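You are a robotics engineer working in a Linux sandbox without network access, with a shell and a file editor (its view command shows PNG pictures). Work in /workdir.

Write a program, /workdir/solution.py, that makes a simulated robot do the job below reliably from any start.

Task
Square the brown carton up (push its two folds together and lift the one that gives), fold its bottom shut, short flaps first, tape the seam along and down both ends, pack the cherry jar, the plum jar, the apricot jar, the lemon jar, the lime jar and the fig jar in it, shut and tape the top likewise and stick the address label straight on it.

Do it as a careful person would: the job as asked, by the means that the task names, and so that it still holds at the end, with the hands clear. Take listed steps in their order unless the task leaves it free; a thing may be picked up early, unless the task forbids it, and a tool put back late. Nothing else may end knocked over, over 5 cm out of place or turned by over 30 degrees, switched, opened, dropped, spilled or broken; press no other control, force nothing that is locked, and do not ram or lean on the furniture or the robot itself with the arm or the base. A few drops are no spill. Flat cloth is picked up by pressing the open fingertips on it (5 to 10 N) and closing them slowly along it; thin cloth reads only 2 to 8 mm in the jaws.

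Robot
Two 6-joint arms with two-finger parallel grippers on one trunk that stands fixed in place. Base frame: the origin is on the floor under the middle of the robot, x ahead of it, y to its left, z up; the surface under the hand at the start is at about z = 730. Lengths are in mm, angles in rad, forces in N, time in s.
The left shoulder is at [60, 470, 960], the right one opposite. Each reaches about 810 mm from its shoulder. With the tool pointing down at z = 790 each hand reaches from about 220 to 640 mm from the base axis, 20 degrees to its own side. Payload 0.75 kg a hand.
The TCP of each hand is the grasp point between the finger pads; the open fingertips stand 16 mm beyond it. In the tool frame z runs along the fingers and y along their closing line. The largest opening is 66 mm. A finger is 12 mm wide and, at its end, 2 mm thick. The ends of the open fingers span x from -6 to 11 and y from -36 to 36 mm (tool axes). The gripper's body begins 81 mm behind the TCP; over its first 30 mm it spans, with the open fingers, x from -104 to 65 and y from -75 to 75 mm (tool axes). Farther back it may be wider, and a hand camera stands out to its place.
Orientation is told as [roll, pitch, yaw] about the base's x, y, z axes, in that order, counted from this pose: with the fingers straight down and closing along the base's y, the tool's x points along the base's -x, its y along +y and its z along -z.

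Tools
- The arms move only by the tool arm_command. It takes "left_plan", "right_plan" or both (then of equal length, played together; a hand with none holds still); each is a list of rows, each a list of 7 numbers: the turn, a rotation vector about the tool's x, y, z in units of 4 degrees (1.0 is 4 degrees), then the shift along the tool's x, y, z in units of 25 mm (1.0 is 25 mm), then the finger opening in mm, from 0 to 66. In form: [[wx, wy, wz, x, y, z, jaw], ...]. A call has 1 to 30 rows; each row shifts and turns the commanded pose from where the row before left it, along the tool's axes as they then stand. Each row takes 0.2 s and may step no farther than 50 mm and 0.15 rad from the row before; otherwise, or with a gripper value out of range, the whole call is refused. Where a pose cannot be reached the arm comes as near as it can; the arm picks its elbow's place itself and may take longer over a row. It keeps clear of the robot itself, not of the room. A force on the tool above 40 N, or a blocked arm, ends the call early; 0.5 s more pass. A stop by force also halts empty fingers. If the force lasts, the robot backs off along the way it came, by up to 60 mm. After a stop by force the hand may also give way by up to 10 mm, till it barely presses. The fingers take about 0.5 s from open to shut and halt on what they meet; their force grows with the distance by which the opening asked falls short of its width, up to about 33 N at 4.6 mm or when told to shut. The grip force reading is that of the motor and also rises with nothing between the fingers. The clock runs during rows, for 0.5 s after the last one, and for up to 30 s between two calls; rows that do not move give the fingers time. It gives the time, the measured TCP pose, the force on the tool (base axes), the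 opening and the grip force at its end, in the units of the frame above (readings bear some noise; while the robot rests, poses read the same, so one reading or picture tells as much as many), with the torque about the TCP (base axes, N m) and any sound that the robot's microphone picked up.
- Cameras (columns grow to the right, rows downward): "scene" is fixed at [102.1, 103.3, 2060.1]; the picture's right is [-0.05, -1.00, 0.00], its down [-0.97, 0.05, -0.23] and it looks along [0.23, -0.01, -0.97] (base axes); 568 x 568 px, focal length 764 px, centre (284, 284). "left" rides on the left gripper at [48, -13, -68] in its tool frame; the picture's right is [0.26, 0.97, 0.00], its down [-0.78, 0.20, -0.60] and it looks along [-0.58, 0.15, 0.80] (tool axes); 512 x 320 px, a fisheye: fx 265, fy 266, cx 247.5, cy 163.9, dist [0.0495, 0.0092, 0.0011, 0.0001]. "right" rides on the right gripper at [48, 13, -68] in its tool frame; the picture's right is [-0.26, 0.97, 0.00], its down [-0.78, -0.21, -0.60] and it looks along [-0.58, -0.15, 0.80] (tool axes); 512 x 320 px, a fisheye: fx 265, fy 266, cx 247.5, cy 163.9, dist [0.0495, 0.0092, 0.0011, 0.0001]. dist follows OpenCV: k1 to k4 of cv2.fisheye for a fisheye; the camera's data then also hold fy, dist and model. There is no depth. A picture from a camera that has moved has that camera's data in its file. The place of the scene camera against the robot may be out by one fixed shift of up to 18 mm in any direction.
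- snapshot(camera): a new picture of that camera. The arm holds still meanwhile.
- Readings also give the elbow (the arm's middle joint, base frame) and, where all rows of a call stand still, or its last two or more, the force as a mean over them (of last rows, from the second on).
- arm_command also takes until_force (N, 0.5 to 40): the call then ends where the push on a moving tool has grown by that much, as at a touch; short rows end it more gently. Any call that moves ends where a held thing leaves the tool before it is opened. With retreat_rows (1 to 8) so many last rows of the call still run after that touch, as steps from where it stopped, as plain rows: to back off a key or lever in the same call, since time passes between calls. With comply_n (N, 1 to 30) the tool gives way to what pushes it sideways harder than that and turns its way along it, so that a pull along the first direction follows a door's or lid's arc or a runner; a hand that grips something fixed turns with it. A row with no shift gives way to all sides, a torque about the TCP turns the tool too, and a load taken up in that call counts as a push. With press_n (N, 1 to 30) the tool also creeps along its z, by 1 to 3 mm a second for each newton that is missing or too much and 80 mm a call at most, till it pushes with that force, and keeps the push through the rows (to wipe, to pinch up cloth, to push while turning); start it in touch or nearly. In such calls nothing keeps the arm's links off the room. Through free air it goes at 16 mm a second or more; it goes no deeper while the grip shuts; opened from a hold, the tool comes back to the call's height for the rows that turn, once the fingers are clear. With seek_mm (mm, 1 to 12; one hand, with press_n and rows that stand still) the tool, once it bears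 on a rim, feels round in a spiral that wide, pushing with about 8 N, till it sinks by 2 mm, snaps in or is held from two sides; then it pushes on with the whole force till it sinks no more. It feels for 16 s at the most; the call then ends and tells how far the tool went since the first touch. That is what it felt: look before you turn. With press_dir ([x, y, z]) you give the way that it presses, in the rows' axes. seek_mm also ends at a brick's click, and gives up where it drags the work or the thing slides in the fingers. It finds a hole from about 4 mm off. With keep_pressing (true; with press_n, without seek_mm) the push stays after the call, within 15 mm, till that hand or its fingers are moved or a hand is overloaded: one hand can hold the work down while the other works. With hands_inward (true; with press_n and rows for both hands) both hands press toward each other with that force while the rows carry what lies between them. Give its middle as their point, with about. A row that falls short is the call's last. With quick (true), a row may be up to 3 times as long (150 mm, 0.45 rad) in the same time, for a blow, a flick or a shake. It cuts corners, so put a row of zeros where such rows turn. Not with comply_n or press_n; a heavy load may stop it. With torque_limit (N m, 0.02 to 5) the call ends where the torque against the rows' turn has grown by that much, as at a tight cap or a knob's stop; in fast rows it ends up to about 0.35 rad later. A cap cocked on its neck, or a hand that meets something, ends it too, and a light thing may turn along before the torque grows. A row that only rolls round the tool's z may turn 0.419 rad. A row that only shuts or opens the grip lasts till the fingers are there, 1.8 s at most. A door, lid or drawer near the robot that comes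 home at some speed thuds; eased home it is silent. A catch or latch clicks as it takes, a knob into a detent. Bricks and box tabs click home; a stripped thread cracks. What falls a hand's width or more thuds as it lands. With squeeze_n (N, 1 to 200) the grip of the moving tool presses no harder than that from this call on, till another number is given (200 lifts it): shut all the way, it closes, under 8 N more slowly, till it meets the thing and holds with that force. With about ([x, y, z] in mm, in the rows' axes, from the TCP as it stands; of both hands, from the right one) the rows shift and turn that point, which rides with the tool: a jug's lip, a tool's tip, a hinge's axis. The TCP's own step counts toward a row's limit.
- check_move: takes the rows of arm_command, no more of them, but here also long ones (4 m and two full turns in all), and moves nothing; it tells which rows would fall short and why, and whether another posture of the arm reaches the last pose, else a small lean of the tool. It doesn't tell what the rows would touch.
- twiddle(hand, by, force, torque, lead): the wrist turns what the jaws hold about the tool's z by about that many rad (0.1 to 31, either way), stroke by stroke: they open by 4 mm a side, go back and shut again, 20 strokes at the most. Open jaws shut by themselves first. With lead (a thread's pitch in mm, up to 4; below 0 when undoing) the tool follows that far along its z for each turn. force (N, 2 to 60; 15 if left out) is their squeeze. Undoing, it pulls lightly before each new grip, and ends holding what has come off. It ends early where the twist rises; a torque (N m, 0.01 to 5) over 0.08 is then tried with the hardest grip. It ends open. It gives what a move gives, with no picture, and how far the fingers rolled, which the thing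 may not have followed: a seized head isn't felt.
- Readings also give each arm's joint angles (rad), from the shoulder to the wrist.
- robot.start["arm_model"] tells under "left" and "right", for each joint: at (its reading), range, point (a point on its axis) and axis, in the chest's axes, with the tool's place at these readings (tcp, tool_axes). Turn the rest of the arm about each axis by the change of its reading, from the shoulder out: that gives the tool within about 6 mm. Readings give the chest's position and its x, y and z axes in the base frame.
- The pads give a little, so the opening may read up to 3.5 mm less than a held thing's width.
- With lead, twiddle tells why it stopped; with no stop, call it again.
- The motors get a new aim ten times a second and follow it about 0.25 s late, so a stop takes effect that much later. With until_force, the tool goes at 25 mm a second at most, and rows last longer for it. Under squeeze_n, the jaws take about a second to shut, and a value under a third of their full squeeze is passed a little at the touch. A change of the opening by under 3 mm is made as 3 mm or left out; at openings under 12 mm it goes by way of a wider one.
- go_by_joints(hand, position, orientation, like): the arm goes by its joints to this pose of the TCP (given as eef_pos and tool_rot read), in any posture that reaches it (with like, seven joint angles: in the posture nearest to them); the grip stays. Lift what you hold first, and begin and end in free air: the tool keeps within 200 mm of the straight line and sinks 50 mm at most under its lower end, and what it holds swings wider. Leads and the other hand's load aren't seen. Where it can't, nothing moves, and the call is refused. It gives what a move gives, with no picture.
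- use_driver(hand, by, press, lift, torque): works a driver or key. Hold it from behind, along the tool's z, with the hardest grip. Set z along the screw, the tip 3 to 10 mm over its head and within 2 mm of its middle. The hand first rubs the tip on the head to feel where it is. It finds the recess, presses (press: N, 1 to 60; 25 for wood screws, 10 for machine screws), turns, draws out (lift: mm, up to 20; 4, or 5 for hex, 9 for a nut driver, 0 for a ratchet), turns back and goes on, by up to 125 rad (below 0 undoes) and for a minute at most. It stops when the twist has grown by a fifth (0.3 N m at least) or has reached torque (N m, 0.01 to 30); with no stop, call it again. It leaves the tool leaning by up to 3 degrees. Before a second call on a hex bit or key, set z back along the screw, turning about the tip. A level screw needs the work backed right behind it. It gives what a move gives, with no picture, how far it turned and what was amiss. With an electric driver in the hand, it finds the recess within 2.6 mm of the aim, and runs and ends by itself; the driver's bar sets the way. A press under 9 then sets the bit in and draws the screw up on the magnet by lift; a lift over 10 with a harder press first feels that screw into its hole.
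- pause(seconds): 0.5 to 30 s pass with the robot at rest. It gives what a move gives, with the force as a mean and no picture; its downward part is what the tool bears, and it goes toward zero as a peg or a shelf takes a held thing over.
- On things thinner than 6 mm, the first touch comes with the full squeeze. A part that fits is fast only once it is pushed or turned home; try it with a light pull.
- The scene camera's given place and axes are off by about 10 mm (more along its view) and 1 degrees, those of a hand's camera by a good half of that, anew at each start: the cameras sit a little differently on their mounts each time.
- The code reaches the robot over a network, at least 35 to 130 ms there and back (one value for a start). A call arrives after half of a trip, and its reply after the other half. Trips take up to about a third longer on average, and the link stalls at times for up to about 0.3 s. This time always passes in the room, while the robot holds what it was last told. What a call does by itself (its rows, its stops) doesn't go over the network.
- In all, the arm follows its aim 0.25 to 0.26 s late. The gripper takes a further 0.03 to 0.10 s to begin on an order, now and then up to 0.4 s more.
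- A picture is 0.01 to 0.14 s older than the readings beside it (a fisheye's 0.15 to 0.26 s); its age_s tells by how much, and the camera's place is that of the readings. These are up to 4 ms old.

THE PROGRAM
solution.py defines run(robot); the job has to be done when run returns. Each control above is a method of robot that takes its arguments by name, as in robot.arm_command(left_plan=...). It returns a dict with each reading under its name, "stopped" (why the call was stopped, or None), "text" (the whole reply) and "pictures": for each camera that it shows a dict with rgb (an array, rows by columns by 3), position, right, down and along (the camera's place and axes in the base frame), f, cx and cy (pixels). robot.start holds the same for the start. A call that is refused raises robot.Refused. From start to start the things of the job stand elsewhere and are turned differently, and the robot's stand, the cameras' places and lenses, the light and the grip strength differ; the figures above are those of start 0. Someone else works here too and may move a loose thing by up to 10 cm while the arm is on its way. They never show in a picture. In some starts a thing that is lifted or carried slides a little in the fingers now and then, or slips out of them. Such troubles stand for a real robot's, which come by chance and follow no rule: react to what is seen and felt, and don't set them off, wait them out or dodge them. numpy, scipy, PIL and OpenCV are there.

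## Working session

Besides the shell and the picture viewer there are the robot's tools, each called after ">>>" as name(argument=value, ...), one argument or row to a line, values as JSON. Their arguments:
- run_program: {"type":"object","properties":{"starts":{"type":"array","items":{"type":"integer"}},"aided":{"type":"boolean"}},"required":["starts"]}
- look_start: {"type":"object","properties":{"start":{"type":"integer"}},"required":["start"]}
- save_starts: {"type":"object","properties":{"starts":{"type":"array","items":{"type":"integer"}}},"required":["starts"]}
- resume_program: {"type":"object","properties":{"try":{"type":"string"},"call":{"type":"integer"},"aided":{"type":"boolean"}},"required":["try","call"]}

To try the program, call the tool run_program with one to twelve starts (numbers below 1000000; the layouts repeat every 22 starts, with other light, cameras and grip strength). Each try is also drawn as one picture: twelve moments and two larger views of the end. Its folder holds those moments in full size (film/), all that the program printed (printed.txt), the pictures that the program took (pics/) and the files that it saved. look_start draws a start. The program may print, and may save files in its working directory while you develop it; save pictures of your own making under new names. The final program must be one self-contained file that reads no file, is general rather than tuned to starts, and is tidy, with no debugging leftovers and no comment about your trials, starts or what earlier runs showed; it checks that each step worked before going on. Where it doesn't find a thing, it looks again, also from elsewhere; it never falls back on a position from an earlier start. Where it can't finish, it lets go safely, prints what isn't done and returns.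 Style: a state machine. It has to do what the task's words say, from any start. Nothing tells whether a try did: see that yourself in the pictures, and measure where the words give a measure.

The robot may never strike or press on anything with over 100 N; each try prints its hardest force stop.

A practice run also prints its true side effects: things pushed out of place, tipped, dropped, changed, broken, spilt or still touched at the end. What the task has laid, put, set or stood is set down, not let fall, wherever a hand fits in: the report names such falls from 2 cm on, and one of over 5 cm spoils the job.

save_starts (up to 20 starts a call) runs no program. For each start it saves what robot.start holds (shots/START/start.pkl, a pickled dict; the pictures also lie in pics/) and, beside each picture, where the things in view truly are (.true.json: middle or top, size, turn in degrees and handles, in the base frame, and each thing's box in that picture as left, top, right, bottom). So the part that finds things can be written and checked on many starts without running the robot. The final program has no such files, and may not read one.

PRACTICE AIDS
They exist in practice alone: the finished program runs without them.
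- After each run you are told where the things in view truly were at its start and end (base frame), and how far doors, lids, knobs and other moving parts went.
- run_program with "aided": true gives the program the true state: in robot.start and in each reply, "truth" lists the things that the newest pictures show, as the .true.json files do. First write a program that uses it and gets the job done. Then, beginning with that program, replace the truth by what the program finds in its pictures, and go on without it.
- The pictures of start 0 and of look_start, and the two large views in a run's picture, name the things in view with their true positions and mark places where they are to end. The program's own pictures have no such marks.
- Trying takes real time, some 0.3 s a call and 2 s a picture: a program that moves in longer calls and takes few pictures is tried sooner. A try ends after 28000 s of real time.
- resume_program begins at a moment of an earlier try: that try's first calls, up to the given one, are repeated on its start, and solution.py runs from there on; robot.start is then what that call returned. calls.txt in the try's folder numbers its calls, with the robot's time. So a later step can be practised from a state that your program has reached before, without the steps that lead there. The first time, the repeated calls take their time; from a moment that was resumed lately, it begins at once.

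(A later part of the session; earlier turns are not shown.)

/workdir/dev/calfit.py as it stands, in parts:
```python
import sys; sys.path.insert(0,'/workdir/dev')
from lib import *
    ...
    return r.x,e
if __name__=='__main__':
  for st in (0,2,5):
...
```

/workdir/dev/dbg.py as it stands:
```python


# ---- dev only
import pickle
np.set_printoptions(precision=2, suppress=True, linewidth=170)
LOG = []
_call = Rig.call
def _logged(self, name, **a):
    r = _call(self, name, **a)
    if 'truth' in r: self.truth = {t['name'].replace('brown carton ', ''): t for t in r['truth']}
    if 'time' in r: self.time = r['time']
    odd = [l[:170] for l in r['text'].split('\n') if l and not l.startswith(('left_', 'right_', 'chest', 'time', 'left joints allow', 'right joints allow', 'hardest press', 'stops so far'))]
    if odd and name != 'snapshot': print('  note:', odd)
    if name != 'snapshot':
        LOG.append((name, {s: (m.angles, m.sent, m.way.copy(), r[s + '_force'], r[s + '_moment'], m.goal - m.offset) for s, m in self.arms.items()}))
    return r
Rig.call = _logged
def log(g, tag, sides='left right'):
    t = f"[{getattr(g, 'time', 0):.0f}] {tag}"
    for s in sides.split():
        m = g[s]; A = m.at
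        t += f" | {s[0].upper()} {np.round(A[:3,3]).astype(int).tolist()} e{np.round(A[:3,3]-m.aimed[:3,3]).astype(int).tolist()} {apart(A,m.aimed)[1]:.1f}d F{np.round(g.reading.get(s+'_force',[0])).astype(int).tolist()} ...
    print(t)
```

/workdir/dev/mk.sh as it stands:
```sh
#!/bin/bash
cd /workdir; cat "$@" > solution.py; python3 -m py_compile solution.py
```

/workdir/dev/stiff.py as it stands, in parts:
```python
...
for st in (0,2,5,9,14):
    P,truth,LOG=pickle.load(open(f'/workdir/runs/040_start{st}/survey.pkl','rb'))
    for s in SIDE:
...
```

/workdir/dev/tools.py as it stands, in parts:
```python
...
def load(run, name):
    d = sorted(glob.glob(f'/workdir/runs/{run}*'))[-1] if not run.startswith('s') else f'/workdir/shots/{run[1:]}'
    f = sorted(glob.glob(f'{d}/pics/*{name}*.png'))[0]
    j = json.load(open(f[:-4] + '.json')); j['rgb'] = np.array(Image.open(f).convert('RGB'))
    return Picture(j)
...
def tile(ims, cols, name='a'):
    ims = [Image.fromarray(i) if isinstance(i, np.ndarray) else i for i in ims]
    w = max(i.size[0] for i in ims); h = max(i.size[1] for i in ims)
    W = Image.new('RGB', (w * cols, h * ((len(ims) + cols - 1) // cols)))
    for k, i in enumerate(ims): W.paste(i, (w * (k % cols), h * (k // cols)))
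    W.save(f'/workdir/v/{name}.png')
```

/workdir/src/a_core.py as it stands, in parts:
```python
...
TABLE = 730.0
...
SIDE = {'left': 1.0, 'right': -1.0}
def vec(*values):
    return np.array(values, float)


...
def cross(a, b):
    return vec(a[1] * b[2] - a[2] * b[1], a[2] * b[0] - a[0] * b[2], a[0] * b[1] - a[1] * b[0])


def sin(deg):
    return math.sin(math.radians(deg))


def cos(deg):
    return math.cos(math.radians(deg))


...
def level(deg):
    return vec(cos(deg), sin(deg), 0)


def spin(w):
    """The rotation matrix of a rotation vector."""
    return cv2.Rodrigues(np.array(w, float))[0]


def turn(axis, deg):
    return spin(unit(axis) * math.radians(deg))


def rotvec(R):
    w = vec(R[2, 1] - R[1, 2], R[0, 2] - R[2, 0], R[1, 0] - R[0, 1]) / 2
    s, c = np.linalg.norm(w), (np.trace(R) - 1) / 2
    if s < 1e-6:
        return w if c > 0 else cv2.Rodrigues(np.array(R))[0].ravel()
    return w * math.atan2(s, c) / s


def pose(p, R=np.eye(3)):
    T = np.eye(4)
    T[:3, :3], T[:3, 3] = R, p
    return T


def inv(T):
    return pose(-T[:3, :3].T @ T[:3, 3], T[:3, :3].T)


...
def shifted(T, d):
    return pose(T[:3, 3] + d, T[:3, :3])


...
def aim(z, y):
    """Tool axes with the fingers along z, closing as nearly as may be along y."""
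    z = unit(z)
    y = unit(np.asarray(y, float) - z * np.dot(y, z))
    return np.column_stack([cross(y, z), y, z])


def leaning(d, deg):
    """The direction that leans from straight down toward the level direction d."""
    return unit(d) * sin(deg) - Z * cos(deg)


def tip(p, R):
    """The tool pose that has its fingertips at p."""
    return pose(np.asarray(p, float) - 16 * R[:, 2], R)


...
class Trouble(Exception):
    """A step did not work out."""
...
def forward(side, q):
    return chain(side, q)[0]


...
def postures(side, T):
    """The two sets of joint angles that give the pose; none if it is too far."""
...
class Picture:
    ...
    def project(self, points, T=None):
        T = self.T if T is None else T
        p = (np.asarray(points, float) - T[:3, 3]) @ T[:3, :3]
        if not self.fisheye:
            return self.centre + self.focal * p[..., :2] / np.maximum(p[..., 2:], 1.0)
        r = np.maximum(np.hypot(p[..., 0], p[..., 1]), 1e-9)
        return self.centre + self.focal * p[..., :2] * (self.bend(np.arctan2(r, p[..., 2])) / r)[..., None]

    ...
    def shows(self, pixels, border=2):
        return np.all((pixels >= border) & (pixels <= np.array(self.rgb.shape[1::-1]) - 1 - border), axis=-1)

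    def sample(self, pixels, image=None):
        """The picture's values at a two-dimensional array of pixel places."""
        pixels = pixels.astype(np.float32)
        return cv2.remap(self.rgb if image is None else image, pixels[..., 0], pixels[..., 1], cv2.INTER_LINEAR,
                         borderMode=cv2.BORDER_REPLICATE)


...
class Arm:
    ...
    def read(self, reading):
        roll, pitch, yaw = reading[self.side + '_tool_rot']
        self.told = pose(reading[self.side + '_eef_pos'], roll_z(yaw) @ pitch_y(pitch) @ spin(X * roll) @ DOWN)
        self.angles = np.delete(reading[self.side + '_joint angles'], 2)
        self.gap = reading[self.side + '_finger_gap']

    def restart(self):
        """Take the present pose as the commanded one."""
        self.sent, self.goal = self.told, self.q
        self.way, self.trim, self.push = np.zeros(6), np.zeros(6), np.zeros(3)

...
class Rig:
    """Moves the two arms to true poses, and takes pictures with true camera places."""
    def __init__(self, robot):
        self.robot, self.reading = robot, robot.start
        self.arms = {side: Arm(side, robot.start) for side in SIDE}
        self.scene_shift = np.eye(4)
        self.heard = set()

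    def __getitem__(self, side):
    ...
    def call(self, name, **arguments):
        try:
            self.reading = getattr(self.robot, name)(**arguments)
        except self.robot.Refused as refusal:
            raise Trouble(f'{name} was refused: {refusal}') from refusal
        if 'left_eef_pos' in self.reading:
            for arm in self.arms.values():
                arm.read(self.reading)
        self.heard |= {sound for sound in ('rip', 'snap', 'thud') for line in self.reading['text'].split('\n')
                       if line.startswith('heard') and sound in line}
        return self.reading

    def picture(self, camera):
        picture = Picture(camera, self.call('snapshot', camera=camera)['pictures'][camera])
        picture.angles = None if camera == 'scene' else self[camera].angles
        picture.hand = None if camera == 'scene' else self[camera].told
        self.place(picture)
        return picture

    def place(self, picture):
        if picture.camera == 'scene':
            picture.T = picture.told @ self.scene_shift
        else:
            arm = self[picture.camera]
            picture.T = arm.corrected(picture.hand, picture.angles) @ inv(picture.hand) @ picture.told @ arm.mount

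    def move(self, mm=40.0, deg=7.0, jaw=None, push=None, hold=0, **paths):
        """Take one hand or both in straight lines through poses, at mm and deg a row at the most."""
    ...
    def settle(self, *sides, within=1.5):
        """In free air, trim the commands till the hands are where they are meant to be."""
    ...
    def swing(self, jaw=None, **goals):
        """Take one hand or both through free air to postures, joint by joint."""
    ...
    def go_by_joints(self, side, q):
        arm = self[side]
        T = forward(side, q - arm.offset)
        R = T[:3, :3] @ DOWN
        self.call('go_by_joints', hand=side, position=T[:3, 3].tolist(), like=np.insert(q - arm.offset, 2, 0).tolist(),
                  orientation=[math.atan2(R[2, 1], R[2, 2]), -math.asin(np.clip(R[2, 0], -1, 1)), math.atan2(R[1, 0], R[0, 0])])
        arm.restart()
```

View /workdir/v/a.png

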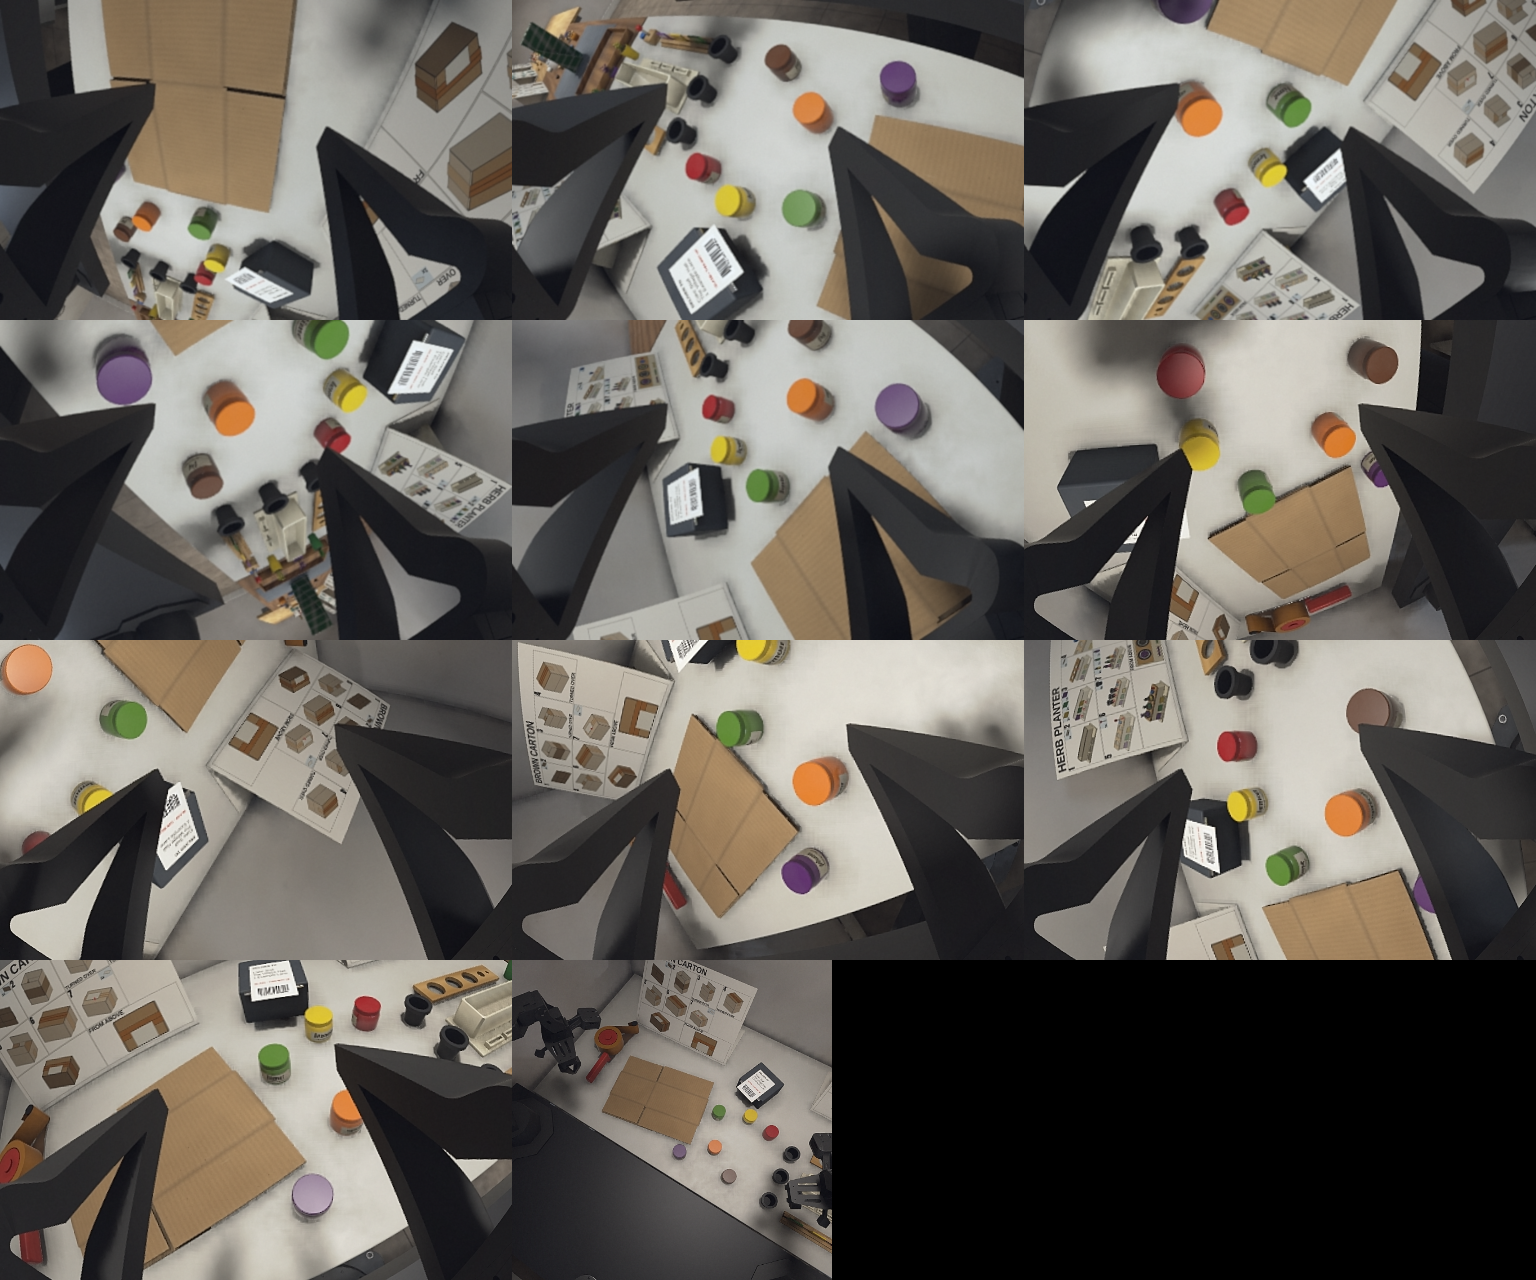

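```bash
cd /workdir; cat > src/b_jars.py <<'E'


# ---------------------------------------------------------------- finding the jars

JARS = ('cherry', 'plum', 'apricot', 'lemon', 'lime', 'fig')
LID_COLOURS = {'cherry': (0.72, 0.13, 0.16), 'plum': (0.40, 0.20, 0.55), 'apricot': (0.95, 0.48, 0.14),
               'lemon': (0.92, 0.78, 0.16), 'lime': (0.30, 0.58, 0.20), 'fig': (0.40, 0.25, 0.19)}
JAR_RADIUS, JAR_HEIGHT = 24.0, 46.0
LID_LEVEL = TABLE + JAR_HEIGHT


def balanced(picture):
    """The picture with the table's colour made 1, 1, 1."""
    if not hasattr(picture, 'white'):
        rgb = picture.rgb[::4, ::4].reshape(-1, 3).astype(float) + 1
        pale = rgb[rgb.min(1) > 0.72 * rgb.max(1)]
        pale = pale if len(pale) > 100 else rgb
        picture.white = np.median(pale[pale.sum(1) >= np.percentile(pale.sum(1), 70)], axis=0)
    return (picture.rgb / picture.white).astype(np.float32)


def plan_view(picture, low, high, z, step):
    """The picture as it lies on a level: its colours, where it shows anything, and the points."""
    xs, ys = np.meshgrid(np.arange(low[0], high[0], step), np.arange(low[1], high[1], step), indexing='ij')
    points = np.stack([xs, ys, np.full(xs.shape, z)], -1)
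    pixels = picture.project(points)
    sight = points - picture.T[:3, 3]
    steep = -sight[..., 2] > 0.42 * np.linalg.norm(sight, axis=-1)
    return picture.sample(pixels, balanced(picture)), picture.shows(pixels) & steep, points


def lid_candidates(picture, low, high, z):
    """Places where an even, coloured disc of a lid's size stands out from all that is round it."""
    step = 2.0
    colours, shown, points = plan_view(picture, low, high, z, step)
    image = np.log(cv2.GaussianBlur(colours, (0, 0), 0.8) + 0.08)
    disc = cv2.circle(np.zeros((19, 19), np.float32), (9, 9), 9, 1.0, -1)
    disc /= disc.sum()
    mean = cv2.filter2D(image, -1, disc)
    spread = np.sqrt(np.maximum(cv2.filter2D(image * image, -1, disc) - mean * mean, 0).sum(-1))
    contrast = [np.linalg.norm(np.roll(image, np.round(14 * level(a)[:2]).astype(int), (0, 1)) - mean, axis=-1)
                for a in range(0, 360, 20)]
    score = np.percentile(contrast, 15, axis=0) / (spread + 0.04) * shown * (np.ptp(mean, axis=-1) > 0.06)
    peaks = (score == cv2.dilate(score, np.ones((15, 15), np.uint8))) & (score > 1.0)
    return points[peaks][np.argsort(-score[peaks])[:14]]


def trace_lid(picture, centre):
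    """Fit the lid's rim near a guess. Gives its middle and its colour, or None."""
    image = balanced(picture)
    angles = np.radians(np.arange(0, 360, 9))
    ways = np.stack([np.cos(angles), np.sin(angles), 0 * angles], -1)
    terms = np.stack([np.cos(angles), np.sin(angles), 1 + 0 * angles, np.cos(2 * angles), np.sin(2 * angles)], -1)
    radii = np.arange(12, 34, 0.5)
    for _ in range(3):
        pixels = picture.project(centre + ways[:, None] * radii[:, None])
        profile = picture.sample(pixels, image)
        colour = np.median(profile[:, :6].reshape(-1, 3), axis=0)
        change = np.linalg.norm(profile - colour, axis=-1) / np.linalg.norm(colour)
        slope = cv2.GaussianBlur(np.gradient(change, axis=1), (7, 1), 1.2) / (0.12 + change)
        rim = radii[np.argmax(slope * np.exp(-0.5 * ((radii - JAR_RADIUS) / 7) ** 2), axis=1)]
        seen = picture.shows(pixels[:, 30]) & (slope.max(1) > 0.03)
        weight = seen.astype(float)
        for _ in range(6):
            normal = terms.T * weight @ terms + np.diag([0.01, 0.01, 0.01, 3, 3])
            fit = np.linalg.solve(normal, terms.T * weight @ rim)
            miss = rim - terms @ fit
            weight = seen / (1 + (miss / 0.8) ** 2)
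        centre = centre + vec(fit[0], fit[1], 0)
    if np.mean(seen & (np.abs(miss) < 1.3)) > 0.72 and 20 < fit[2] < 27 and np.hypot(*fit[:2]) < 2:
        return centre, colour
    return None


def lid_name(colour):
    """The jar whose lid has this colour, in any light and under any glare; None if there is none."""
    misses = {}
    for name, paint in LID_COLOURS.items():
        parts = np.column_stack([paint, np.ones(3)])
        light, glare = np.linalg.lstsq(parts, colour, rcond=None)[0]
        light, glare = np.clip(light, 0.3, 1.5), np.clip(glare, -0.08, 0.4)
        misses[name] = np.linalg.norm(parts @ (light, glare) - colour) / np.ptp(colour) + 0.1 * abs(math.log(light))
    name = min(misses, key=misses.get)
    return name if misses[name] < 0.3 and np.ptp(colour) > 0.05 else None


def find_lids(picture, low=(170, -380), high=(760, 480), z=LID_LEVEL):
    """The lids that a picture shows, as (name, middle)."""
    found = []
    for guess in lid_candidates(picture, low, high, z):
        lid = trace_lid(picture, guess)
        if lid and lid_name(lid[1]) and all(np.linalg.norm(lid[0] - other) > 20 for _, other in found):
            found.append((lid_name(lid[1]), lid[0]))
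    return found
E
cat > dev/t_lids.py <<'E'
import sys, pickle, time, json; sys.path.insert(0,'/workdir'); sys.path.insert(0,'/workdir/dev')
exec(open('/workdir/src/a_core.py').read()+open('/workdir/src/b_jars.py').read())
np.set_printoptions(precision=2,suppress=True,linewidth=170)
def pics(f):
    P,truth,LOG=pickle.load(open(f,'rb')); out=[]
    for d in P: p=Picture.__new__(Picture); p.__dict__.update(d); out.append(p)
    return out,truth
if __name__=='__main__':
  for st in (0,2,5,9,14,21):
    P,truth=pics(f'/workdir/runs/040_start{st}/survey.pkl'); tr={t['name'].split()[0]:vec(*t['centre'][:2],776) for t in json.load(open(f'/workdir/shots/{st}/pics/000_scene.true.json'))['things'] if 'jar' in t['name']}
    t0=time.time(); ims=[]
    print(st,end=': ')
    for p in P:
        f=find_lids(p); im=p.rgb.copy()
        print(p.camera[0],' '.join(f'{n[:2]}{np.linalg.norm(c-tr[n]):.0f}' for n,c in f),end=' | ')
        for n,c in f:
            cv2.polylines(im,[np.round(p.project(c+24*np.array([level(a) for a in range(0,360,20)]))*8).astype(np.int32)],True,(0,255,255),1,cv2.LINE_AA,3); cv2.putText(im,n[:2],tuple(p.project(c).astype(int)),0,.4,(255,255,255))
        ims.append(im)
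    print('%.1fs'%(time.time()-t0))
    if str(st) in sys.argv:
        from tools import tile; tile(ims[1:]+[cv2.resize(ims[0],(320,320))],3)
E
python3 dev/t_lids.py 21
```

```text
0: s le14 li16 ap18 fi18 | l le27 ap51 li40 ch46 | l pl12 ap31 li29 ch19 fi24 | l li17 le25 ap30 ch10 fi35 fi26 | l pl21 ap19 fi17 ch4 | l li33 ch16 ap30 fi15 ap70 | r fi26 | r fi6 li18 ap13 | r li13 ch4 ap18 | r li39 ch20 fi36 ap45 | r li61 le77 fi56 ch37 ap67 | 2.4s
2: s li34 le34 ap30 pl34 ch30 fi39 | l  | l li21 ch21 | l le38 ch25 fi68 le11 | l le8 pl6 fi24 ch4 | l li26 ap19 le32 fi34 ch26 | r le13 pl18 li14 ch21 ap30 fi10 | r ap17 li9 | r ch19 ap36 li30 le20 | r ch26 le31 li42 ap48 fi39 | r li23 ap30 fi21 | 2.4s
5: s ap13 le14 li14 ch14 | l li16 le15 | l le22 ap23 li20 pl24 fi25 ch25 | l ap21 li27 le34 ch38 | l ap19 fi20 li24 le35 pl10 | l li8 ap7 le9 pl6 ch9 | r li6 ap6 fi6 le5 ch3 | r li5 | r pl7 li7 ap5 | r ap5 li2 le6 ch10 fi7 ch52 le50 | r li9 le9 ch8 | 2.2s
9: s ap13 le12 li17 pl14 | l li11 | l le17 ap5 ch12 | l le13 ap35 pl66 ch17 | l ch8 le10 | l ap9 pl12 ch10 le20 le59 | r le23 ap30 pl27 fi36 | r ap13 pl7 li33 | r ap22 ch18 le23 | r ap32 le32 pl50 ch15 fi16 | r ap44 le59 li52 pl66 | 2.2s
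14: s pl45 li51 le47 ap49 | l ap41 fi30 ch36 li27 | l le39 ap25 pl35 fi18 | l  | l le18 ap24 pl35 | l li4 le28 ap13 fi10 | r  | r fi18 ap7 pl12 | r fi8 ap11 | r le29 li26 pl43 ap29 fi37 ch26 | r li30 ap29 pl40 fi40 ch25 | 2.0s
21: s ap25 li26 pl26 le29 ch23 fi30 | l li27 ap26 ch10 pl47 le55 fi57 | l le24 pl31 fi18 | l pl13 le17 fi25 | l pl11 le4 fi3 | l pl15 ap9 li14 le18 fi21 fi41 | r  | r le10 fi6 | r fi23 le6 | r le14 pl15 li2 fi21 ap9 fi194 | r le45 ap27 li37 pl33 fi58 ch33 | 2.0s
```

```bash
cd /workdir; cat >> src/b_jars.py <<'E'


# ---------------------------------------------------------------- calibration

JOINT_DOUBT = np.radians([1.5, 0.5, 0.7, 4.0, 0.7, 5.0])
MOUNT_DOUBT = vec(4, 4, 4, 0.01, 0.01, 0.01)
SCENE_DOUBT = vec(14, 14, 20, 0.018, 0.018, 0.018)


def adjust(rig, sightings, jars, noise):
    """Fit the joints' offsets, the cameras' mounts and the jars' places to (picture, jar, pixel) sightings."""
    names = list(jars)
    pictures = list(dict.fromkeys(picture for picture, _, _ in sightings))
    doubt = np.concatenate([JOINT_DOUBT, MOUNT_DOUBT] * 2 + [SCENE_DOUBT, np.full(2 * len(names), 60.0)])

    def misses(x):
        v = x * doubt
        for arm, part in zip(rig.arms.values(), v[:24].reshape(2, 12)):
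            arm.offset, arm.mount = part[:6], pose(part[6:9], spin(part[9:]))
        rig.scene_shift = pose(v[24:27], spin(v[27:30]))
        for picture in pictures:
            rig.place(picture)
        places = {name: jars[name] + (*shift, 0) for name, shift in zip(names, v[30:].reshape(-1, 2))}
        return np.array([picture.project(places[name]) - pixel for picture, name, pixel in sightings]), places

    def residuals(x, scale):
        miss = misses(x)[0] / scale
        size = np.linalg.norm(miss, axis=1, keepdims=True) + 1e-9
        return np.concatenate([(miss * np.sqrt(4 * np.log1p(size ** 2 / 4)) / size).ravel(), x])

    x = np.zeros(len(doubt))
    for scale in (8 * noise, 3 * noise, noise):
        x = least_squares(residuals, x, args=(scale,), max_nfev=15, ftol=1e-4).x
    miss, places = misses(x)
    return places, np.linalg.norm(miss, axis=1)


def calibrate(rig, pictures):
    """Learn the errors of both arms and of all cameras from the lids in many pictures. Gives the jars' places."""
    seen = [(picture, name, middle) for picture in pictures for name, middle in find_lids(picture)]
    jars = {name: np.median([middle for _, other, middle in seen if other == name], axis=0)
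            for name in JARS if sum(other == name for _, other, _ in seen) >= 2}
    if len(jars) < 4:
        raise Trouble('too few jars in view to calibrate the arms')
    jars, _ = adjust(rig, [(p, name, p.project(middle)) for p, name, middle in seen if name in jars], jars, 1.0)
    for picture in pictures:
        rig.place(picture)
    lids = [(picture, name, trace_lid(picture, jars[name])) for picture in pictures for name in jars]
    sightings = [(picture, name, picture.project(lid[0])) for picture, name, lid in lids if lid]
    jars, miss = adjust(rig, sightings, jars, 0.4)
    for side in SIDE:
        if sum(m < 1.5 and picture.camera == side for m, (picture, _, _) in zip(miss, sightings)) < 10:
            raise Trouble(f'too few sightings to calibrate the {side} arm')
    rig.miss = miss
    return jars
E
cat > dev/t_cal.py <<'E'
exec(open('/workdir/dev/t_lids.py').read().split("if __name__")[0])
class Fake:
    def __init__(s,st): s.start=pickle.load(open(f'/workdir/shots/{st}/start.pkl','rb'))
def survey(st):
    P,truth=pics(f'/workdir/runs/040_start{st}/survey.pkl'); g=Rig(Fake(st)); jars=calibrate(g,P); return g,P,jars
if __name__=='__main__':
  for st in (0,2,5,9,14,21):
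    tr={t['name'].split()[0]:vec(*t['centre'][:2],776) for t in json.load(open(f'/workdir/shots/{st}/pics/000_scene.true.json'))['things'] if 'jar' in t['name']}
    t0=time.time(); g,P,jars=survey(st)
    print(st,'%.1fs'%(time.time()-t0),len(g.miss),np.percentile(g.miss,[50,90,100]),'err',[np.round((jars[k]-tr[k])[:2],1).tolist() for k in jars])
    for s in SIDE: print('   ',s,np.degrees(g[s].offset),g[s].mount[:3,3],np.degrees(rotvec(g[s].mount[:3,:3])))
    print('    scene',g.scene_shift[:3,3],np.degrees(rotvec(g.scene_shift[:3,:3])))
E
python3 dev/t_cal.py
```

```text
0 4.0s 51 [0.34 0.72 2.74] err [[2.4, 1.3], [4.1, 1.1], [3.0, 3.2], [0.2, 3.6], [2.1, 3.2], [3.9, 2.7]]
    left [-0.66  0.02 -0.06  0.71  0.31 -6.62] [ 0.11 -1.1  10.95] [-0.36  0.11  0.18]
    right [-1.42  0.58 -1.2   3.94  1.1  -1.13] [ 0.94  6.6  -4.15] [-0.86 -0.07 -0.1 ]
    scene [-1.41  4.18 20.32] [-0.21 -0.36 -0.02]
2 4.6s 45 [0.52 3.75 7.86] err [[-4.0, 5.2], [-4.0, 4.3], [-3.8, 8.8], [-2.9, 5.2], [-2.9, 6.7], [-2.4, 5.8]]
    left [-1.81  0.15  0.65  3.99  0.24 -2.4 ] [-0.6   3.33 -3.39] [-0.9  -0.11 -0.  ]
    right [ 1.76  0.31 -0.5  -3.   -0.31  0.83] [-1.6   8.43  3.65] [0.03 0.06 0.12]
    scene [ 2.96 13.35 18.79] [-1.14  0.14 -0.64]
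5 4.8s 48 [0.4  1.58 3.31] err [[-7.5, 2.0], [-5.5, 2.6], [-5.9, 2.8], [-7.5, 1.9], [-6.6, 2.5], [-7.0, 3.3]]
    left [-0.86  0.84 -0.68  1.15  3.14  0.15] [ 3.7   8.28 -6.14] [-0.2   0.4   0.26]
    right [ 0.28  0.32 -0.15  0.    1.16 -0.53] [-0.24  4.1   0.63] [-0.68 -0.01  0.01]
    scene [-7.84  5.68 -2.46] [ 0.15 -0.63 -0.28]
9 5.1s 46 [0.41 3.02 9.88] err [[-2.8, 2.4], [-1.1, 0.2], [-1.6, 1.5], [-3.2, 1.5], [-0.4, 1.1], [-4.1, 3.3]]
    left [-0.38  0.16 -0.22  1.78 -0.31  1.75] [-2.29  2.52 -8.81] [-0.09 -0.08 -0.02]
    right [-1.73 -0.13  0.08  4.62  0.88  3.22] [ 0.74 -0.64  7.37] [-0.45  0.09  0.12]
    scene [-2.5   5.28 10.61] [ 1.04 -0.1   1.2 ]
14 3.9s 54 [0.41 1.09 2.04] err [[5.1, 3.8], [6.7, 5.3], [5.4, 5.4], [7.0, 4.0], [4.2, 4.5], [5.7, 5.8]]
    left [ 0.55  0.58 -0.83 -3.22  0.44 -0.13] [ 2.11  7.55 -0.72] [-0.34  0.46  0.35]
    right [-0.5   0.31 -0.57  2.38 -1.41 -0.65] [  3.03   3.19 -13.33] [-0.25 -0.22 -0.24]
    scene [10.95  0.53 11.75] [-0.35  0.66 -0.99]
21 4.7s 50 [0.51 3.27 6.13] err [[-1.5, 8.0], [2.9, 3.9], [2.2, 6.9], [3.5, 7.3], [1.6, 7.5], [2.2, 8.2]]
    left [ 0.06  1.18 -0.83 -2.7   1.69 -0.85] [-0.   6.6 -1.2] [0.26 0.09 0.16]
    right [-1.19 -0.09 -0.75  4.08  0.45  2.86] [ -1.36   7.48 -16.01] [-0.07  0.4   0.35]
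    scene [-3.21 -4.64 -4.99] [ 0.72  0.23 -0.95]
```

```bash
cd /workdir; cat > dev/t_cal2.py <<'E'
exec(open('/workdir/dev/t_cal.py').read().split("if __name__=='__main__':\n  for st")[0])
for st in (2,9):
    g,P,jars=survey(st); print(st)
    LOG=pickle.load(open(f'/workdir/runs/040_start{st}/survey.pkl','rb'))[2]
    for p in P:
        o=[]
        for k in jars:
            l=trace_lid(p,jars[k])
            if l: o.append(np.round(p.project(jars[k])-p.project(l[0]),1).tolist())
        d=None if p.camera=='scene' else min((p.angles-d[p.camera][0] for n,d in LOG),key=lambda v:np.abs(v).sum())
        print('  ',p.camera,o,None if d is None else np.degrees(d), None if d is None else (inv(p.hand)@p.told)[:3,3])
E
python3 dev/t_cal2.py; head -30 runs/040_start2/calls.txt | cut -c1-150
```

```text
2
   scene [[-0.1, 0.0], [-0.1, 0.1], [-0.0, 0.2], [0.0, -0.5], [0.2, -0.1], [0.1, 0.2]] None None
   left [[-0.2, 0.2], [6.8, 2.7], [4.1, 2.0]] [0. 0. 0. 0. 0. 0.] [ 48.21 -12.26 -66.95]
   left [[-0.2, -0.0], [-0.0, 0.3], [-0.3, 0.1], [0.2, -0.1], [-0.2, 0.3]] [0. 0. 0. 0. 0. 0.] [ 47.55 -12.06 -67.98]
   left [[-2.3, -5.9], [2.2, -5.3], [3.0, -7.3]] [0. 0. 0. 0. 0. 0.] [ 47.97 -12.63 -67.65]
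   left [[-2.5, 3.6], [2.2, 0.5], [0.0, 0.1], [-0.2, -2.3]] [0. 0. 0. 0. 0. 0.] [ 48.13 -13.48 -67.27]
   left [[0.3, 0.1], [-0.2, 0.1], [-0.0, -0.2], [0.2, -0.4], [0.1, -0.3]] [0. 0. 0. 0. 0. 0.] [ 47.35 -11.85 -67.62]
   right [[0.1, 0.0], [0.7, 0.1], [-0.5, 0.4], [0.6, -0.1], [-0.4, 0.1], [0.1, -0.5]] [0. 0. 0. 0. 0. 0.] [ 47.17  12.34 -68.42]
   right [[-0.3, -0.4], [0.5, 0.6]] [0. 0. 0. 0. 0. 0.] [ 48.08  13.94 -68.15]
   right [[-2.1, 1.0], [0.2, -0.7], [-1.5, 2.3], [-0.0, 0.0]] [0. 0. 0. 0. 0. 0.] [ 47.71  11.89 -68.51]
   right [[-0.4, -0.2], [-0.7, 0.5], [0.9, -0.2], [0.2, 0.5]] [0. 0. 0. 0. 0. 0.] [ 48.38  12.39 -69.13]
   right [[-0.2, 0.2], [-0.4, 0.7], [0.1, -0.8]] [0. 0. 0. 0. 0. 0.] [ 48.77  11.99 -68.92]
9
   scene [[0.3, 0.2], [0.0, -0.1], [-0.2, 0.0], [-0.0, -0.3], [0.2, -0.1], [-0.3, 0.3]] None None
   left [[0.2, -0.3], [0.1, 0.4], [0.7, 1.1], [-1.5, -2.6]] [0. 0. 0. 0. 0. 0.] [ 47.92 -11.93 -66.69]
   left [[-0.4, 0.9], [0.1, 0.1], [-1.1, -0.5], [0.2, -0.1]] [0. 0. 0. 0. 0. 0.] [ 47.42 -12.77 -67.29]
   left [[-1.7, -8.1], [0.8, -6.7]] [0. 0. 0. 0. 0. 0.] [ 47.68 -12.85 -67.85]
   left [[-0.2, 0.0], [0.1, -0.1], [-0.0, 0.4]] [0. 0. 0. 0. 0. 0.] [ 47.26 -13.36 -67.28]
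   left [[0.1, -0.0], [-0.4, -0.3], [0.0, 0.1], [-0.1, -0.1], [0.5, 0.2]] [0. 0. 0. 0. 0. 0.] [ 47.71 -12.34 -67.54]
   right [[-0.3, 0.0], [-0.1, -0.0], [0.3, -0.1], [-0.2, 0.4], [-0.5, 0.2]] [0. 0. 0. 0. 0. 0.] [ 47.86  12.77 -68.94]
   right [[0.2, -0.7], [-0.2, 0.4], [-1.0, -1.9]] [0. 0. 0. 0. 0. 0.] [ 47.48  13.09 -68.92]
   right [[-1.6, 2.7], [0.2, -0.0], [-0.2, 1.7]] [0. 0. 0. 0. 0. 0.] [ 47.94  12.29 -68.98]
   right [[-0.1, -3.1], [0.8, 0.2], [0.4, 0.0], [-0.0, 0.3], [-0.7, -0.4]] [0. 0. 0. 0. 0. 0.] [ 48.41  12.23 -68.98]
   right [[-0.3, -0.1], [0.7, -1.2], [0.3, -0.3], [0.2, 0.7], [-0.2, -2.0]] [0. 0. 0. 0. 0. 0.] [ 48.34  12.75 -68.71]
1 1.6 s arm_command
2 1.6 s snapshot
3 4.0 s arm_command
4 4.1 s snapshot
5 7.7 s arm_command
6 7.7 s snapshot
7 11.7 s arm_command
8 11.8 s snapshot
9 14.2 s arm_command
10 14.2 s snapshot
11 19.4 s arm_command
12 19.5 s snapshot
13 22.6 s arm_command
14 25.0 s arm_command
15 25.1 s snapshot
16 28.9 s arm_command
17 28.9 s snapshot
18 34.5 s arm_command
19 34.6 s snapshot
20 37.4 s arm_command
21 37.5 s snapshot
22 40.6 s arm_command
23 40.7 s snapshot
24 45.5 s arm_command
```

```bash
cd /workdir; python3 - <<'E'
s=open('src/a_core.py').read()
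s=s.replace("""        self.heard = set()
""","""        self.heard, self.still = set(), True
""")
s=s.replace("""        if 'left_eef_pos' in self.reading:
""","""        self.still = name in ('snapshot', 'pause')
        if 'left_eef_pos' in self.reading:
""")
s=s.replace("""    def picture(self, camera):
""","""    def picture(self, camera):
        if not self.still and camera != 'scene':
            self.call('pause', seconds=0.5)
""")
s=s.replace("""        self.still = name in ('snapshot', 'pause')
""","""        self.still = name == 'pause' or self.still and name == 'snapshot'
""")
s=s.replace("""        arm.restart()
""","""        arm.restart()
        arm.sent = T
""") if False else s
open('src/a_core.py','w').write(s)
E
cat > dev/f2.py <<'E'
PARK = vec(0.55, -0.35, 1.93, 0, 1.56, 0)
SURVEY = {'left': [(0.3, 0.7, 0.8, 0.1, 1.8, -1.3), (0.6, 0.9, 0.6, 1.0, 1.6, 0.7), (1.4, 0.8, 0.8, -0.6, 1.6, 0.2), (1.1, 0.3, 1.7, -0.2, 0.6, -0.9), (0.8, 0.1, 2.1, 1.5, 0.5, 0.0)],
          'right': [(0.4, 0.5, 1.2, 0.2, 1.6, -1.2), (0.6, 0.0, 2.0, 1.1, 0.5, 0.0), (1.0, -0.1, 2.3, -1.0, 0.5, -0.7), (1.3, 0.5, 1.4, -0.6, 1.8, 0.1), (1.5, 0.8, 0.9, -1.1, 1.7, -1.4)]}
def run(robot):
    g = Rig(robot)
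    for s in SIDE:
        g.go_by_joints(s, PARK); g[s].sent = forward(s, PARK); g[s].goal = PARK.copy()
    log(g, 'park'); P = [g.picture('scene')]; truth = g.truth
    for s in SIDE:
        for q in SURVEY[s]:
            g.swing(**{s: vec(*q)}); P.append(g.picture(s))
        g.swing(**{s: PARK})
    pickle.dump(([p.__dict__.copy() for p in P], truth, LOG), open('survey.pkl', 'wb'))
    jars = calibrate(g, P); print(np.percentile(g.miss, [50, 90, 100]), [np.round(jars[k][:2] - truth[k + ' jar']['centre'][:2], 1).tolist() for k in jars])
    for s in SIDE: print(s, np.degrees(g[s].offset), g[s].mount[:3, 3]); g[s].goal = g[s].goal + g[s].offset
    if abs(truth['cherry jar']['centre'][0] - 335) > 2: return
    out = []
    for s, p, z in (('left', [380, 200, 742], leaning(-Y, 10)), ('left', [380, 150, 742], leaning(X, 50)), ('right', [380, 40, 742], leaning(Y, 45))):
        T = tip(vec(*p), aim(z, Y if s == 'right' and 0 else cross(Z, z)) @ turn(Z, 0)); g.swing(**{s: postures(s, shifted(T, 90 * Z))[0]}, jaw=0)
        g.move(**{s: shifted(T, 10 * Z)}); g.settle(s); log(g, 'above', s); g.move(**{s: shifted(T, -4 * Z)}, mm=7, hold=2)
        for d in ([0, 0, -12], [0, 0, -20], [0, 0, -28], [8, 0, -28], [-8, 0, -28], [0, 8, -28], [0, -8, -28], [0, 0, -28], [0, 0, -15]):
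            try: g.move(**{s: shifted(T, d)}, mm=8, hold=2)
            except Trouble as e: print(e); break
            m = g[s]; out.append((s, p, m.angles, m.sent, m.way.copy(), g.reading[s + '_force'], g.reading[s + '_moment'])); log(g, str(d), s)
        g.move(**{s: shifted(T, 90 * Z)}); g.swing(**{s: PARK})
    pickle.dump(out, open('press.pkl', 'wb'))
E
sh dev/mk.sh src/a_core.py src/b_jars.py dev/dbg.py dev/f2.py
```

```text
(no output)
```

>>> run_program(
  starts=[2,21],
  aided=true,
)

```text
start 2: the program ran to its end; ended at 119 s after 76 calls; force stops 1, the hardest at 40 N; side effects: none; picture: runs/041_start2/film.png
truly, at the start (base frame, mm): cherry jar middle [335.0, -103.0, 753.0], turned 49.0 degrees; brown carton inside top [330.0, 270.0, 808.0], turned -90.0 degrees; plum jar middle [287.0, -218.0, 753.0], turned 89.0 degrees; apricot jar middle [558.0, 114.0, 753.0], turned 116.0 degrees; lemon jar middle [389.0, -187.0, 753.0], turned 42.0 degrees; lime jar middle [520.0, -44.0, 753.0], turned -99.0 degrees; fig jar middle [485.0, -200.0, 753.0], turned 46.0 degrees; address label middle [610.0, -110.0, 805.0], turned -90.0 degrees; brown carton back bottom flap middle [286.0, 120.0, 741.0], turned to 0.0 degrees (shut 90.0, open 0.0); brown carton back wall middle [380.0, 120.0, 741.0], turned to 178.0 degrees (shut 90.0, open 0.0); brown carton right bottom flap middle [290.0, 90.0, 734.0], turned to -0.0 degrees (shut 90.0, open 0.0); brown carton right wall middle [380.0, 90.0, 734.0], turned to 2.0 degrees (shut 90.0, open 0.0); brown carton front bottom flap middle [286.0, 270.0, 732.0], turned to 0.0 degrees (shut 90.0, open 0.0); growing cup middle [295.0, -335.0, 752.0], turned -90.0 degrees; brown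 carton left bottom flap middle [290.0, 300.0, 738.0], turned to 0.0 degrees (shut 90.0, open 0.0); growing cup middle [385.0, -335.0, 752.0], turned -90.0 degrees
truly, at the end (base frame, mm): cherry jar middle [335.0, -103.0, 753.0], turned 49.0 degrees; plum jar middle [287.0, -218.0, 753.0], turned 89.0 degrees; apricot jar middle [558.0, 114.0, 753.0], turned 116.0 degrees; lemon jar middle [389.0, -187.0, 753.0], turned 42.0 degrees; lime jar middle [520.0, -44.0, 753.0], turned -99.0 degrees; fig jar middle [485.0, -200.0, 753.0], turned 46.0 degrees; address label middle [610.0, -110.0, 805.0], turned -90.0 degrees; growing cup middle [295.0, -335.0, 752.0], turned -90.0 degrees; chives name plate middle [280.0, -435.0, 754.0], turned -90.0 degrees; growing cup middle [385.0, -335.0, 752.0], turned -90.0 degrees; brown carton left bottom flap middle [300.0, 303.0, 738.0], turned to 0.0 degrees (shut 90.0, open 0.0); brown carton front bottom flap middle [297.0, 272.0, 732.0], turned to 0.1 degrees (shut 90.0, open 0.0); brown carton left wall middle [390.0, 305.0, 738.0], turned to 2.0 degrees (shut 90.0, open 0.0); thyme name plate middle [280.0, -510.0, 754.0], turned -90.0 degrees; label rack middle [280.0, -510.0, 738.0], turned -90.0 degrees; growing cup middle [475.0, -335.0, 752.0], turned -90.0 degrees
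truly, parts that move: brown carton back bottom flap turns from 90 (shut) to 0 (open) degrees: 0 at the start, 0 to 0 on the way, 0 at the end; brown carton back wall turns from 90 (shut) to 0 (open) degrees: 178 at the start, 178 to 178 on the way, 178 at the end; brown carton right bottom flap turns from 90 (shut) to 0 (open) degrees: -0 at the start, -0 to -0 on the way, -0 at the end; brown carton right wall turns from 90 (shut) to 0 (open) degrees: 2 at the start, 2 to 2 on the way, 2 at the end; brown carton front bottom flap turns from 90 (shut) to 0 (open) degrees: 0 at the start, 0 to 0.1 on the way, 0.1 at the end; brown carton left bottom flap turns from 90 (shut) to 0 (open) degrees: 0 at the start, 0 to 0 on the way, 0 at the end; brown carton left wall turns from 90 (shut) to 0 (open) degrees: 2 at the start, 2 to 2 on the way, 2 at the end; brown carton left top flap turns from 90 (shut) to 0 (open) degrees: 0 at the start, 0 to 0 on the way, 0 at the end
[3] park | L [277, 336, 1054] e[1, -1, -5] 1.4d F[4, -3, 2] g66 | R [278, -335, 1054] e[2, 2, -5] 1.5d F[4, 3, 2] g66
[0.22 0.6  1.65] [[0.7, -0.8], [1.2, -0.9], [-1.4, -0.4], [0.9, -0.2], [-0.2, -0.3], [0.7, 0.3]]
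left [-1.82 -0.76  1.1   4.62 -0.41 -0.79] [-5.01 -0.15  8.88]
right [ 1.13  0.41 -0.38 -2.84 -0.47  0.13] [-4.18  7.08  5.9 ]
[65] above | L [379, 203, 768] e[-1, 0, 1] 0.3d F[4, -4, -4] g0
[68] [0, 0, -12] | L [382, 201, 761] e[2, -2, 15] 1.0d F[-11, 9, 29] g0
  note: ['stopped in row 3 (left hand): the force on the tool passed its limit at 40 N (the readings are from after the stop); the commanded pose is now the measured one']
a move was cut short: stopped in row 3 (left hand): the force on the tool passed its limit at 40 N (the readings are from after the stop); the commanded pose is now the measured one
[78] above | L [369, 149, 762] e[1, -1, -1] 0.4d F[-1, 4, 3] g0
[80] [0, 0, -12] | L [376, 139, 760] e[8, -11, 20] 3.7d F[-1, 2, 22] g0
[82] [0, 0, -20] | L [379, 134, 760] e[11, -16, 28] 4.8d F[-1, 2, 27] g0
[83] [0, 0, -28] | L [379, 131, 760] e[12, -19, 36] 5.6d F[-5, 4, 34] g0
[84] [8, 0, -28] | L [390, 131, 760] e[15, -19, 35] 5.5d F[-2, 4, 31] g0
[85] [-8, 0, -28] | L [374, 132, 760] e[14, -18, 36] 5.6d F[4, -6, 23] g0
[87] [0, 8, -28] | L [379, 138, 760] e[12, -20, 36] 5.6d F[0, -6, 25] g0
[88] [0, -8, -28] | L [383, 127, 760] e[15, -15, 35] 5.7d F[-3, 6, 34] g0
[89] [0, 0, -28] | L [381, 130, 760] e[14, -20, 35] 5.8d F[2, -6, 25] g0
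[91] [0, 0, -15] | L [377, 140, 760] e[9, -10, 23] 3.4d F[1, -4, 14] g0
[102] above | R [377, 28, 760] e[-3, -1, -3] 0.7d F[0, 0, -3] g0
[105] [0, 0, -12] | R [381, 35, 754] e[1, 7, 13] 1.1d F[-7, -8, 13] g0
[106] [0, 0, -20] | R [383, 38, 754] e[3, 10, 21] 2.2d F[-6, -10, 17] g0
[107] [0, 0, -28] | R [386, 41, 754] e[6, 13, 29] 3.1d F[-4, -4, 18] g0
[108] [8, 0, -28] | R [397, 40, 754] e[9, 11, 29] 2.9d F[-4, -4, 18] g0
[110] [-8, 0, -28] | R [380, 39, 754] e[8, 11, 29] 2.8d F[4, 3, 10] g0
[111] [0, 8, -28] | R [387, 49, 754] e[7, 12, 29] 3.1d F[-5, -4, 18] g0
[112] [0, -8, -28] | R [387, 31, 754] e[7, 10, 28] 2.9d F[4, 4, 10] g0
[113] [0, 0, -28] | R [386, 40, 754] e[6, 12, 29] 3.2d F[-3, -4, 19] g0
[115] [0, 0, -15] | R [382, 35, 754] e[2, 7, 16] 1.6d F[6, 7, 3] g0

start 21: the program ran to its end; ended at 58 s after 35 calls; force stops 0; side effects: none; picture: runs/041_start21/film.png
truly, at the start (base frame, mm): cherry jar middle [667.0, 264.0, 753.0], turned 72.0 degrees; brown carton inside top [401.0, 392.0, 808.0], turned -74.0 degrees; plum jar middle [319.0, -48.0, 753.0], turned -109.0 degrees; apricot jar middle [450.0, 70.0, 753.0], turned -41.0 degrees; lemon jar middle [429.0, -90.0, 753.0], turned -21.0 degrees; lime jar middle [531.0, 67.0, 753.0], turned -178.0 degrees; fig jar middle [526.0, -95.0, 753.0], turned 76.0 degrees; address label middle [639.0, 68.0, 805.0], turned -109.0 degrees; growing cup middle [345.0, -185.0, 752.0], turned -90.0 degrees; brown carton left bottom flap middle [354.0, 410.0, 738.0], turned to 0.0 degrees (shut 90.0, open 0.0); brown carton front bottom flap middle [359.0, 380.0, 732.0], turned to 0.0 degrees (shut 90.0, open 0.0); growing cup middle [435.0, -185.0, 752.0], turned -90.0 degrees;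 brown carton back bottom flap middle [399.0, 236.0, 741.0], turned to 0.0 degrees (shut 90.0, open 0.0); brown carton left wall middle [441.0, 435.0, 738.0], turned to 2.0 degrees (shut 90.0, open 0.0); brown carton right bottom flap middle [411.0, 208.0, 734.0], turned to -0.0 degrees (shut 90.0, open 0.0); brown carton back wall middle [489.0, 261.0, 741.0], turned to 178.0 degrees (shut 90.0, open 0.0)
truly, at the end (base frame, mm): cherry jar middle [667.0, 264.0, 753.0], turned 72.0 degrees; brown carton inside top [401.0, 392.0, 808.0], turned -74.0 degrees; plum jar middle [319.0, -48.0, 753.0], turned -109.0 degrees; apricot jar middle [450.0, 70.0, 753.0], turned -41.0 degrees; lemon jar middle [429.0, -90.0, 753.0], turned -21.0 degrees; lime jar middle [531.0, 67.0, 753.0], turned -178.0 degrees; fig jar middle [526.0, -95.0, 753.0], turned 76.0 degrees; address label middle [639.0, 68.0, 805.0], turned -109.0 degrees; thyme name plate middle [330.0, -360.0, 754.0], turned -90.0 degrees; chives name plate middle [330.0, -285.0, 754.0], turned -90.0 degrees; basil name plate middle [330.0, -435.0, 754.0], turned -90.0 degrees; label rack middle [330.0, -360.0, 738.0], turned -90.0 degrees; brown carton left bottom flap middle [354.0, 410.0, 738.0], turned to 0.0 degrees (shut 90.0, open 0.0); brown carton front bottom flap middle [359.0, 380.0, 732.0], turned to 0.0 degrees (shut 90.0, open 0.0); dipstick middle [330.0, -525.0, 770.0], turned -90.0 degrees; growing cup middle [345.0, -185.0, 752.0], turned -90.0 degrees
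truly, parts that move: brown carton left bottom flap turns from 90 (shut) to 0 (open) degrees: 0 at the start, 0 to 0 on the way, 0 at the end; brown carton front bottom flap turns from 90 (shut) to 0 (open) degrees: 0 at the start, 0 to 0 on the way, 0 at the end; brown carton back bottom flap turns from 90 (shut) to 0 (open) degrees: 0 at the start, 0 to 0 on the way, 0 at the end; brown carton left wall turns from 90 (shut) to 0 (open) degrees: 2 at the start, 2 to 2 on the way, 2 at the end; brown carton right bottom flap turns from 90 (shut) to 0 (open) degrees: -0 at the start, -0 to -0 on the way, -0 at the end; brown carton back wall turns from 90 (shut) to 0 (open) degrees: 178 at the start, 178 to 178 on the way, 178 at the end; brown carton back top flap turns from 90 (shut) to 0 (open) degrees: 0 at the start, 0 to 0 on the way, 0 at the end; brown carton front top flap turns from 90 (shut) to 0 (open) degrees: 0 at the start, 0 to 0 on the way, 0 at the end
[3] park | L [279, 337, 1053] e[3, -1, -7] 1.5d F[4, -2, 1] g66 | R [278, -336, 1054] e[2, 2, -6] 1.6d F[4, 3, 3] g66
[0.22 0.39 0.59] [[-3.2, 7.8], [-0.1, 3.7], [-0.7, 6.1], [1.0, 5.9], [-1.3, 6.5], [0.4, 6.5]]
left [ 0.45  0.14  0.19 -2.94  1.29 -0.77] [0.37 3.57 0.06]
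right [-0.95 -0.15 -0.38  4.35  0.01  1.96] [ -3.47   6.82 -20.35]
```

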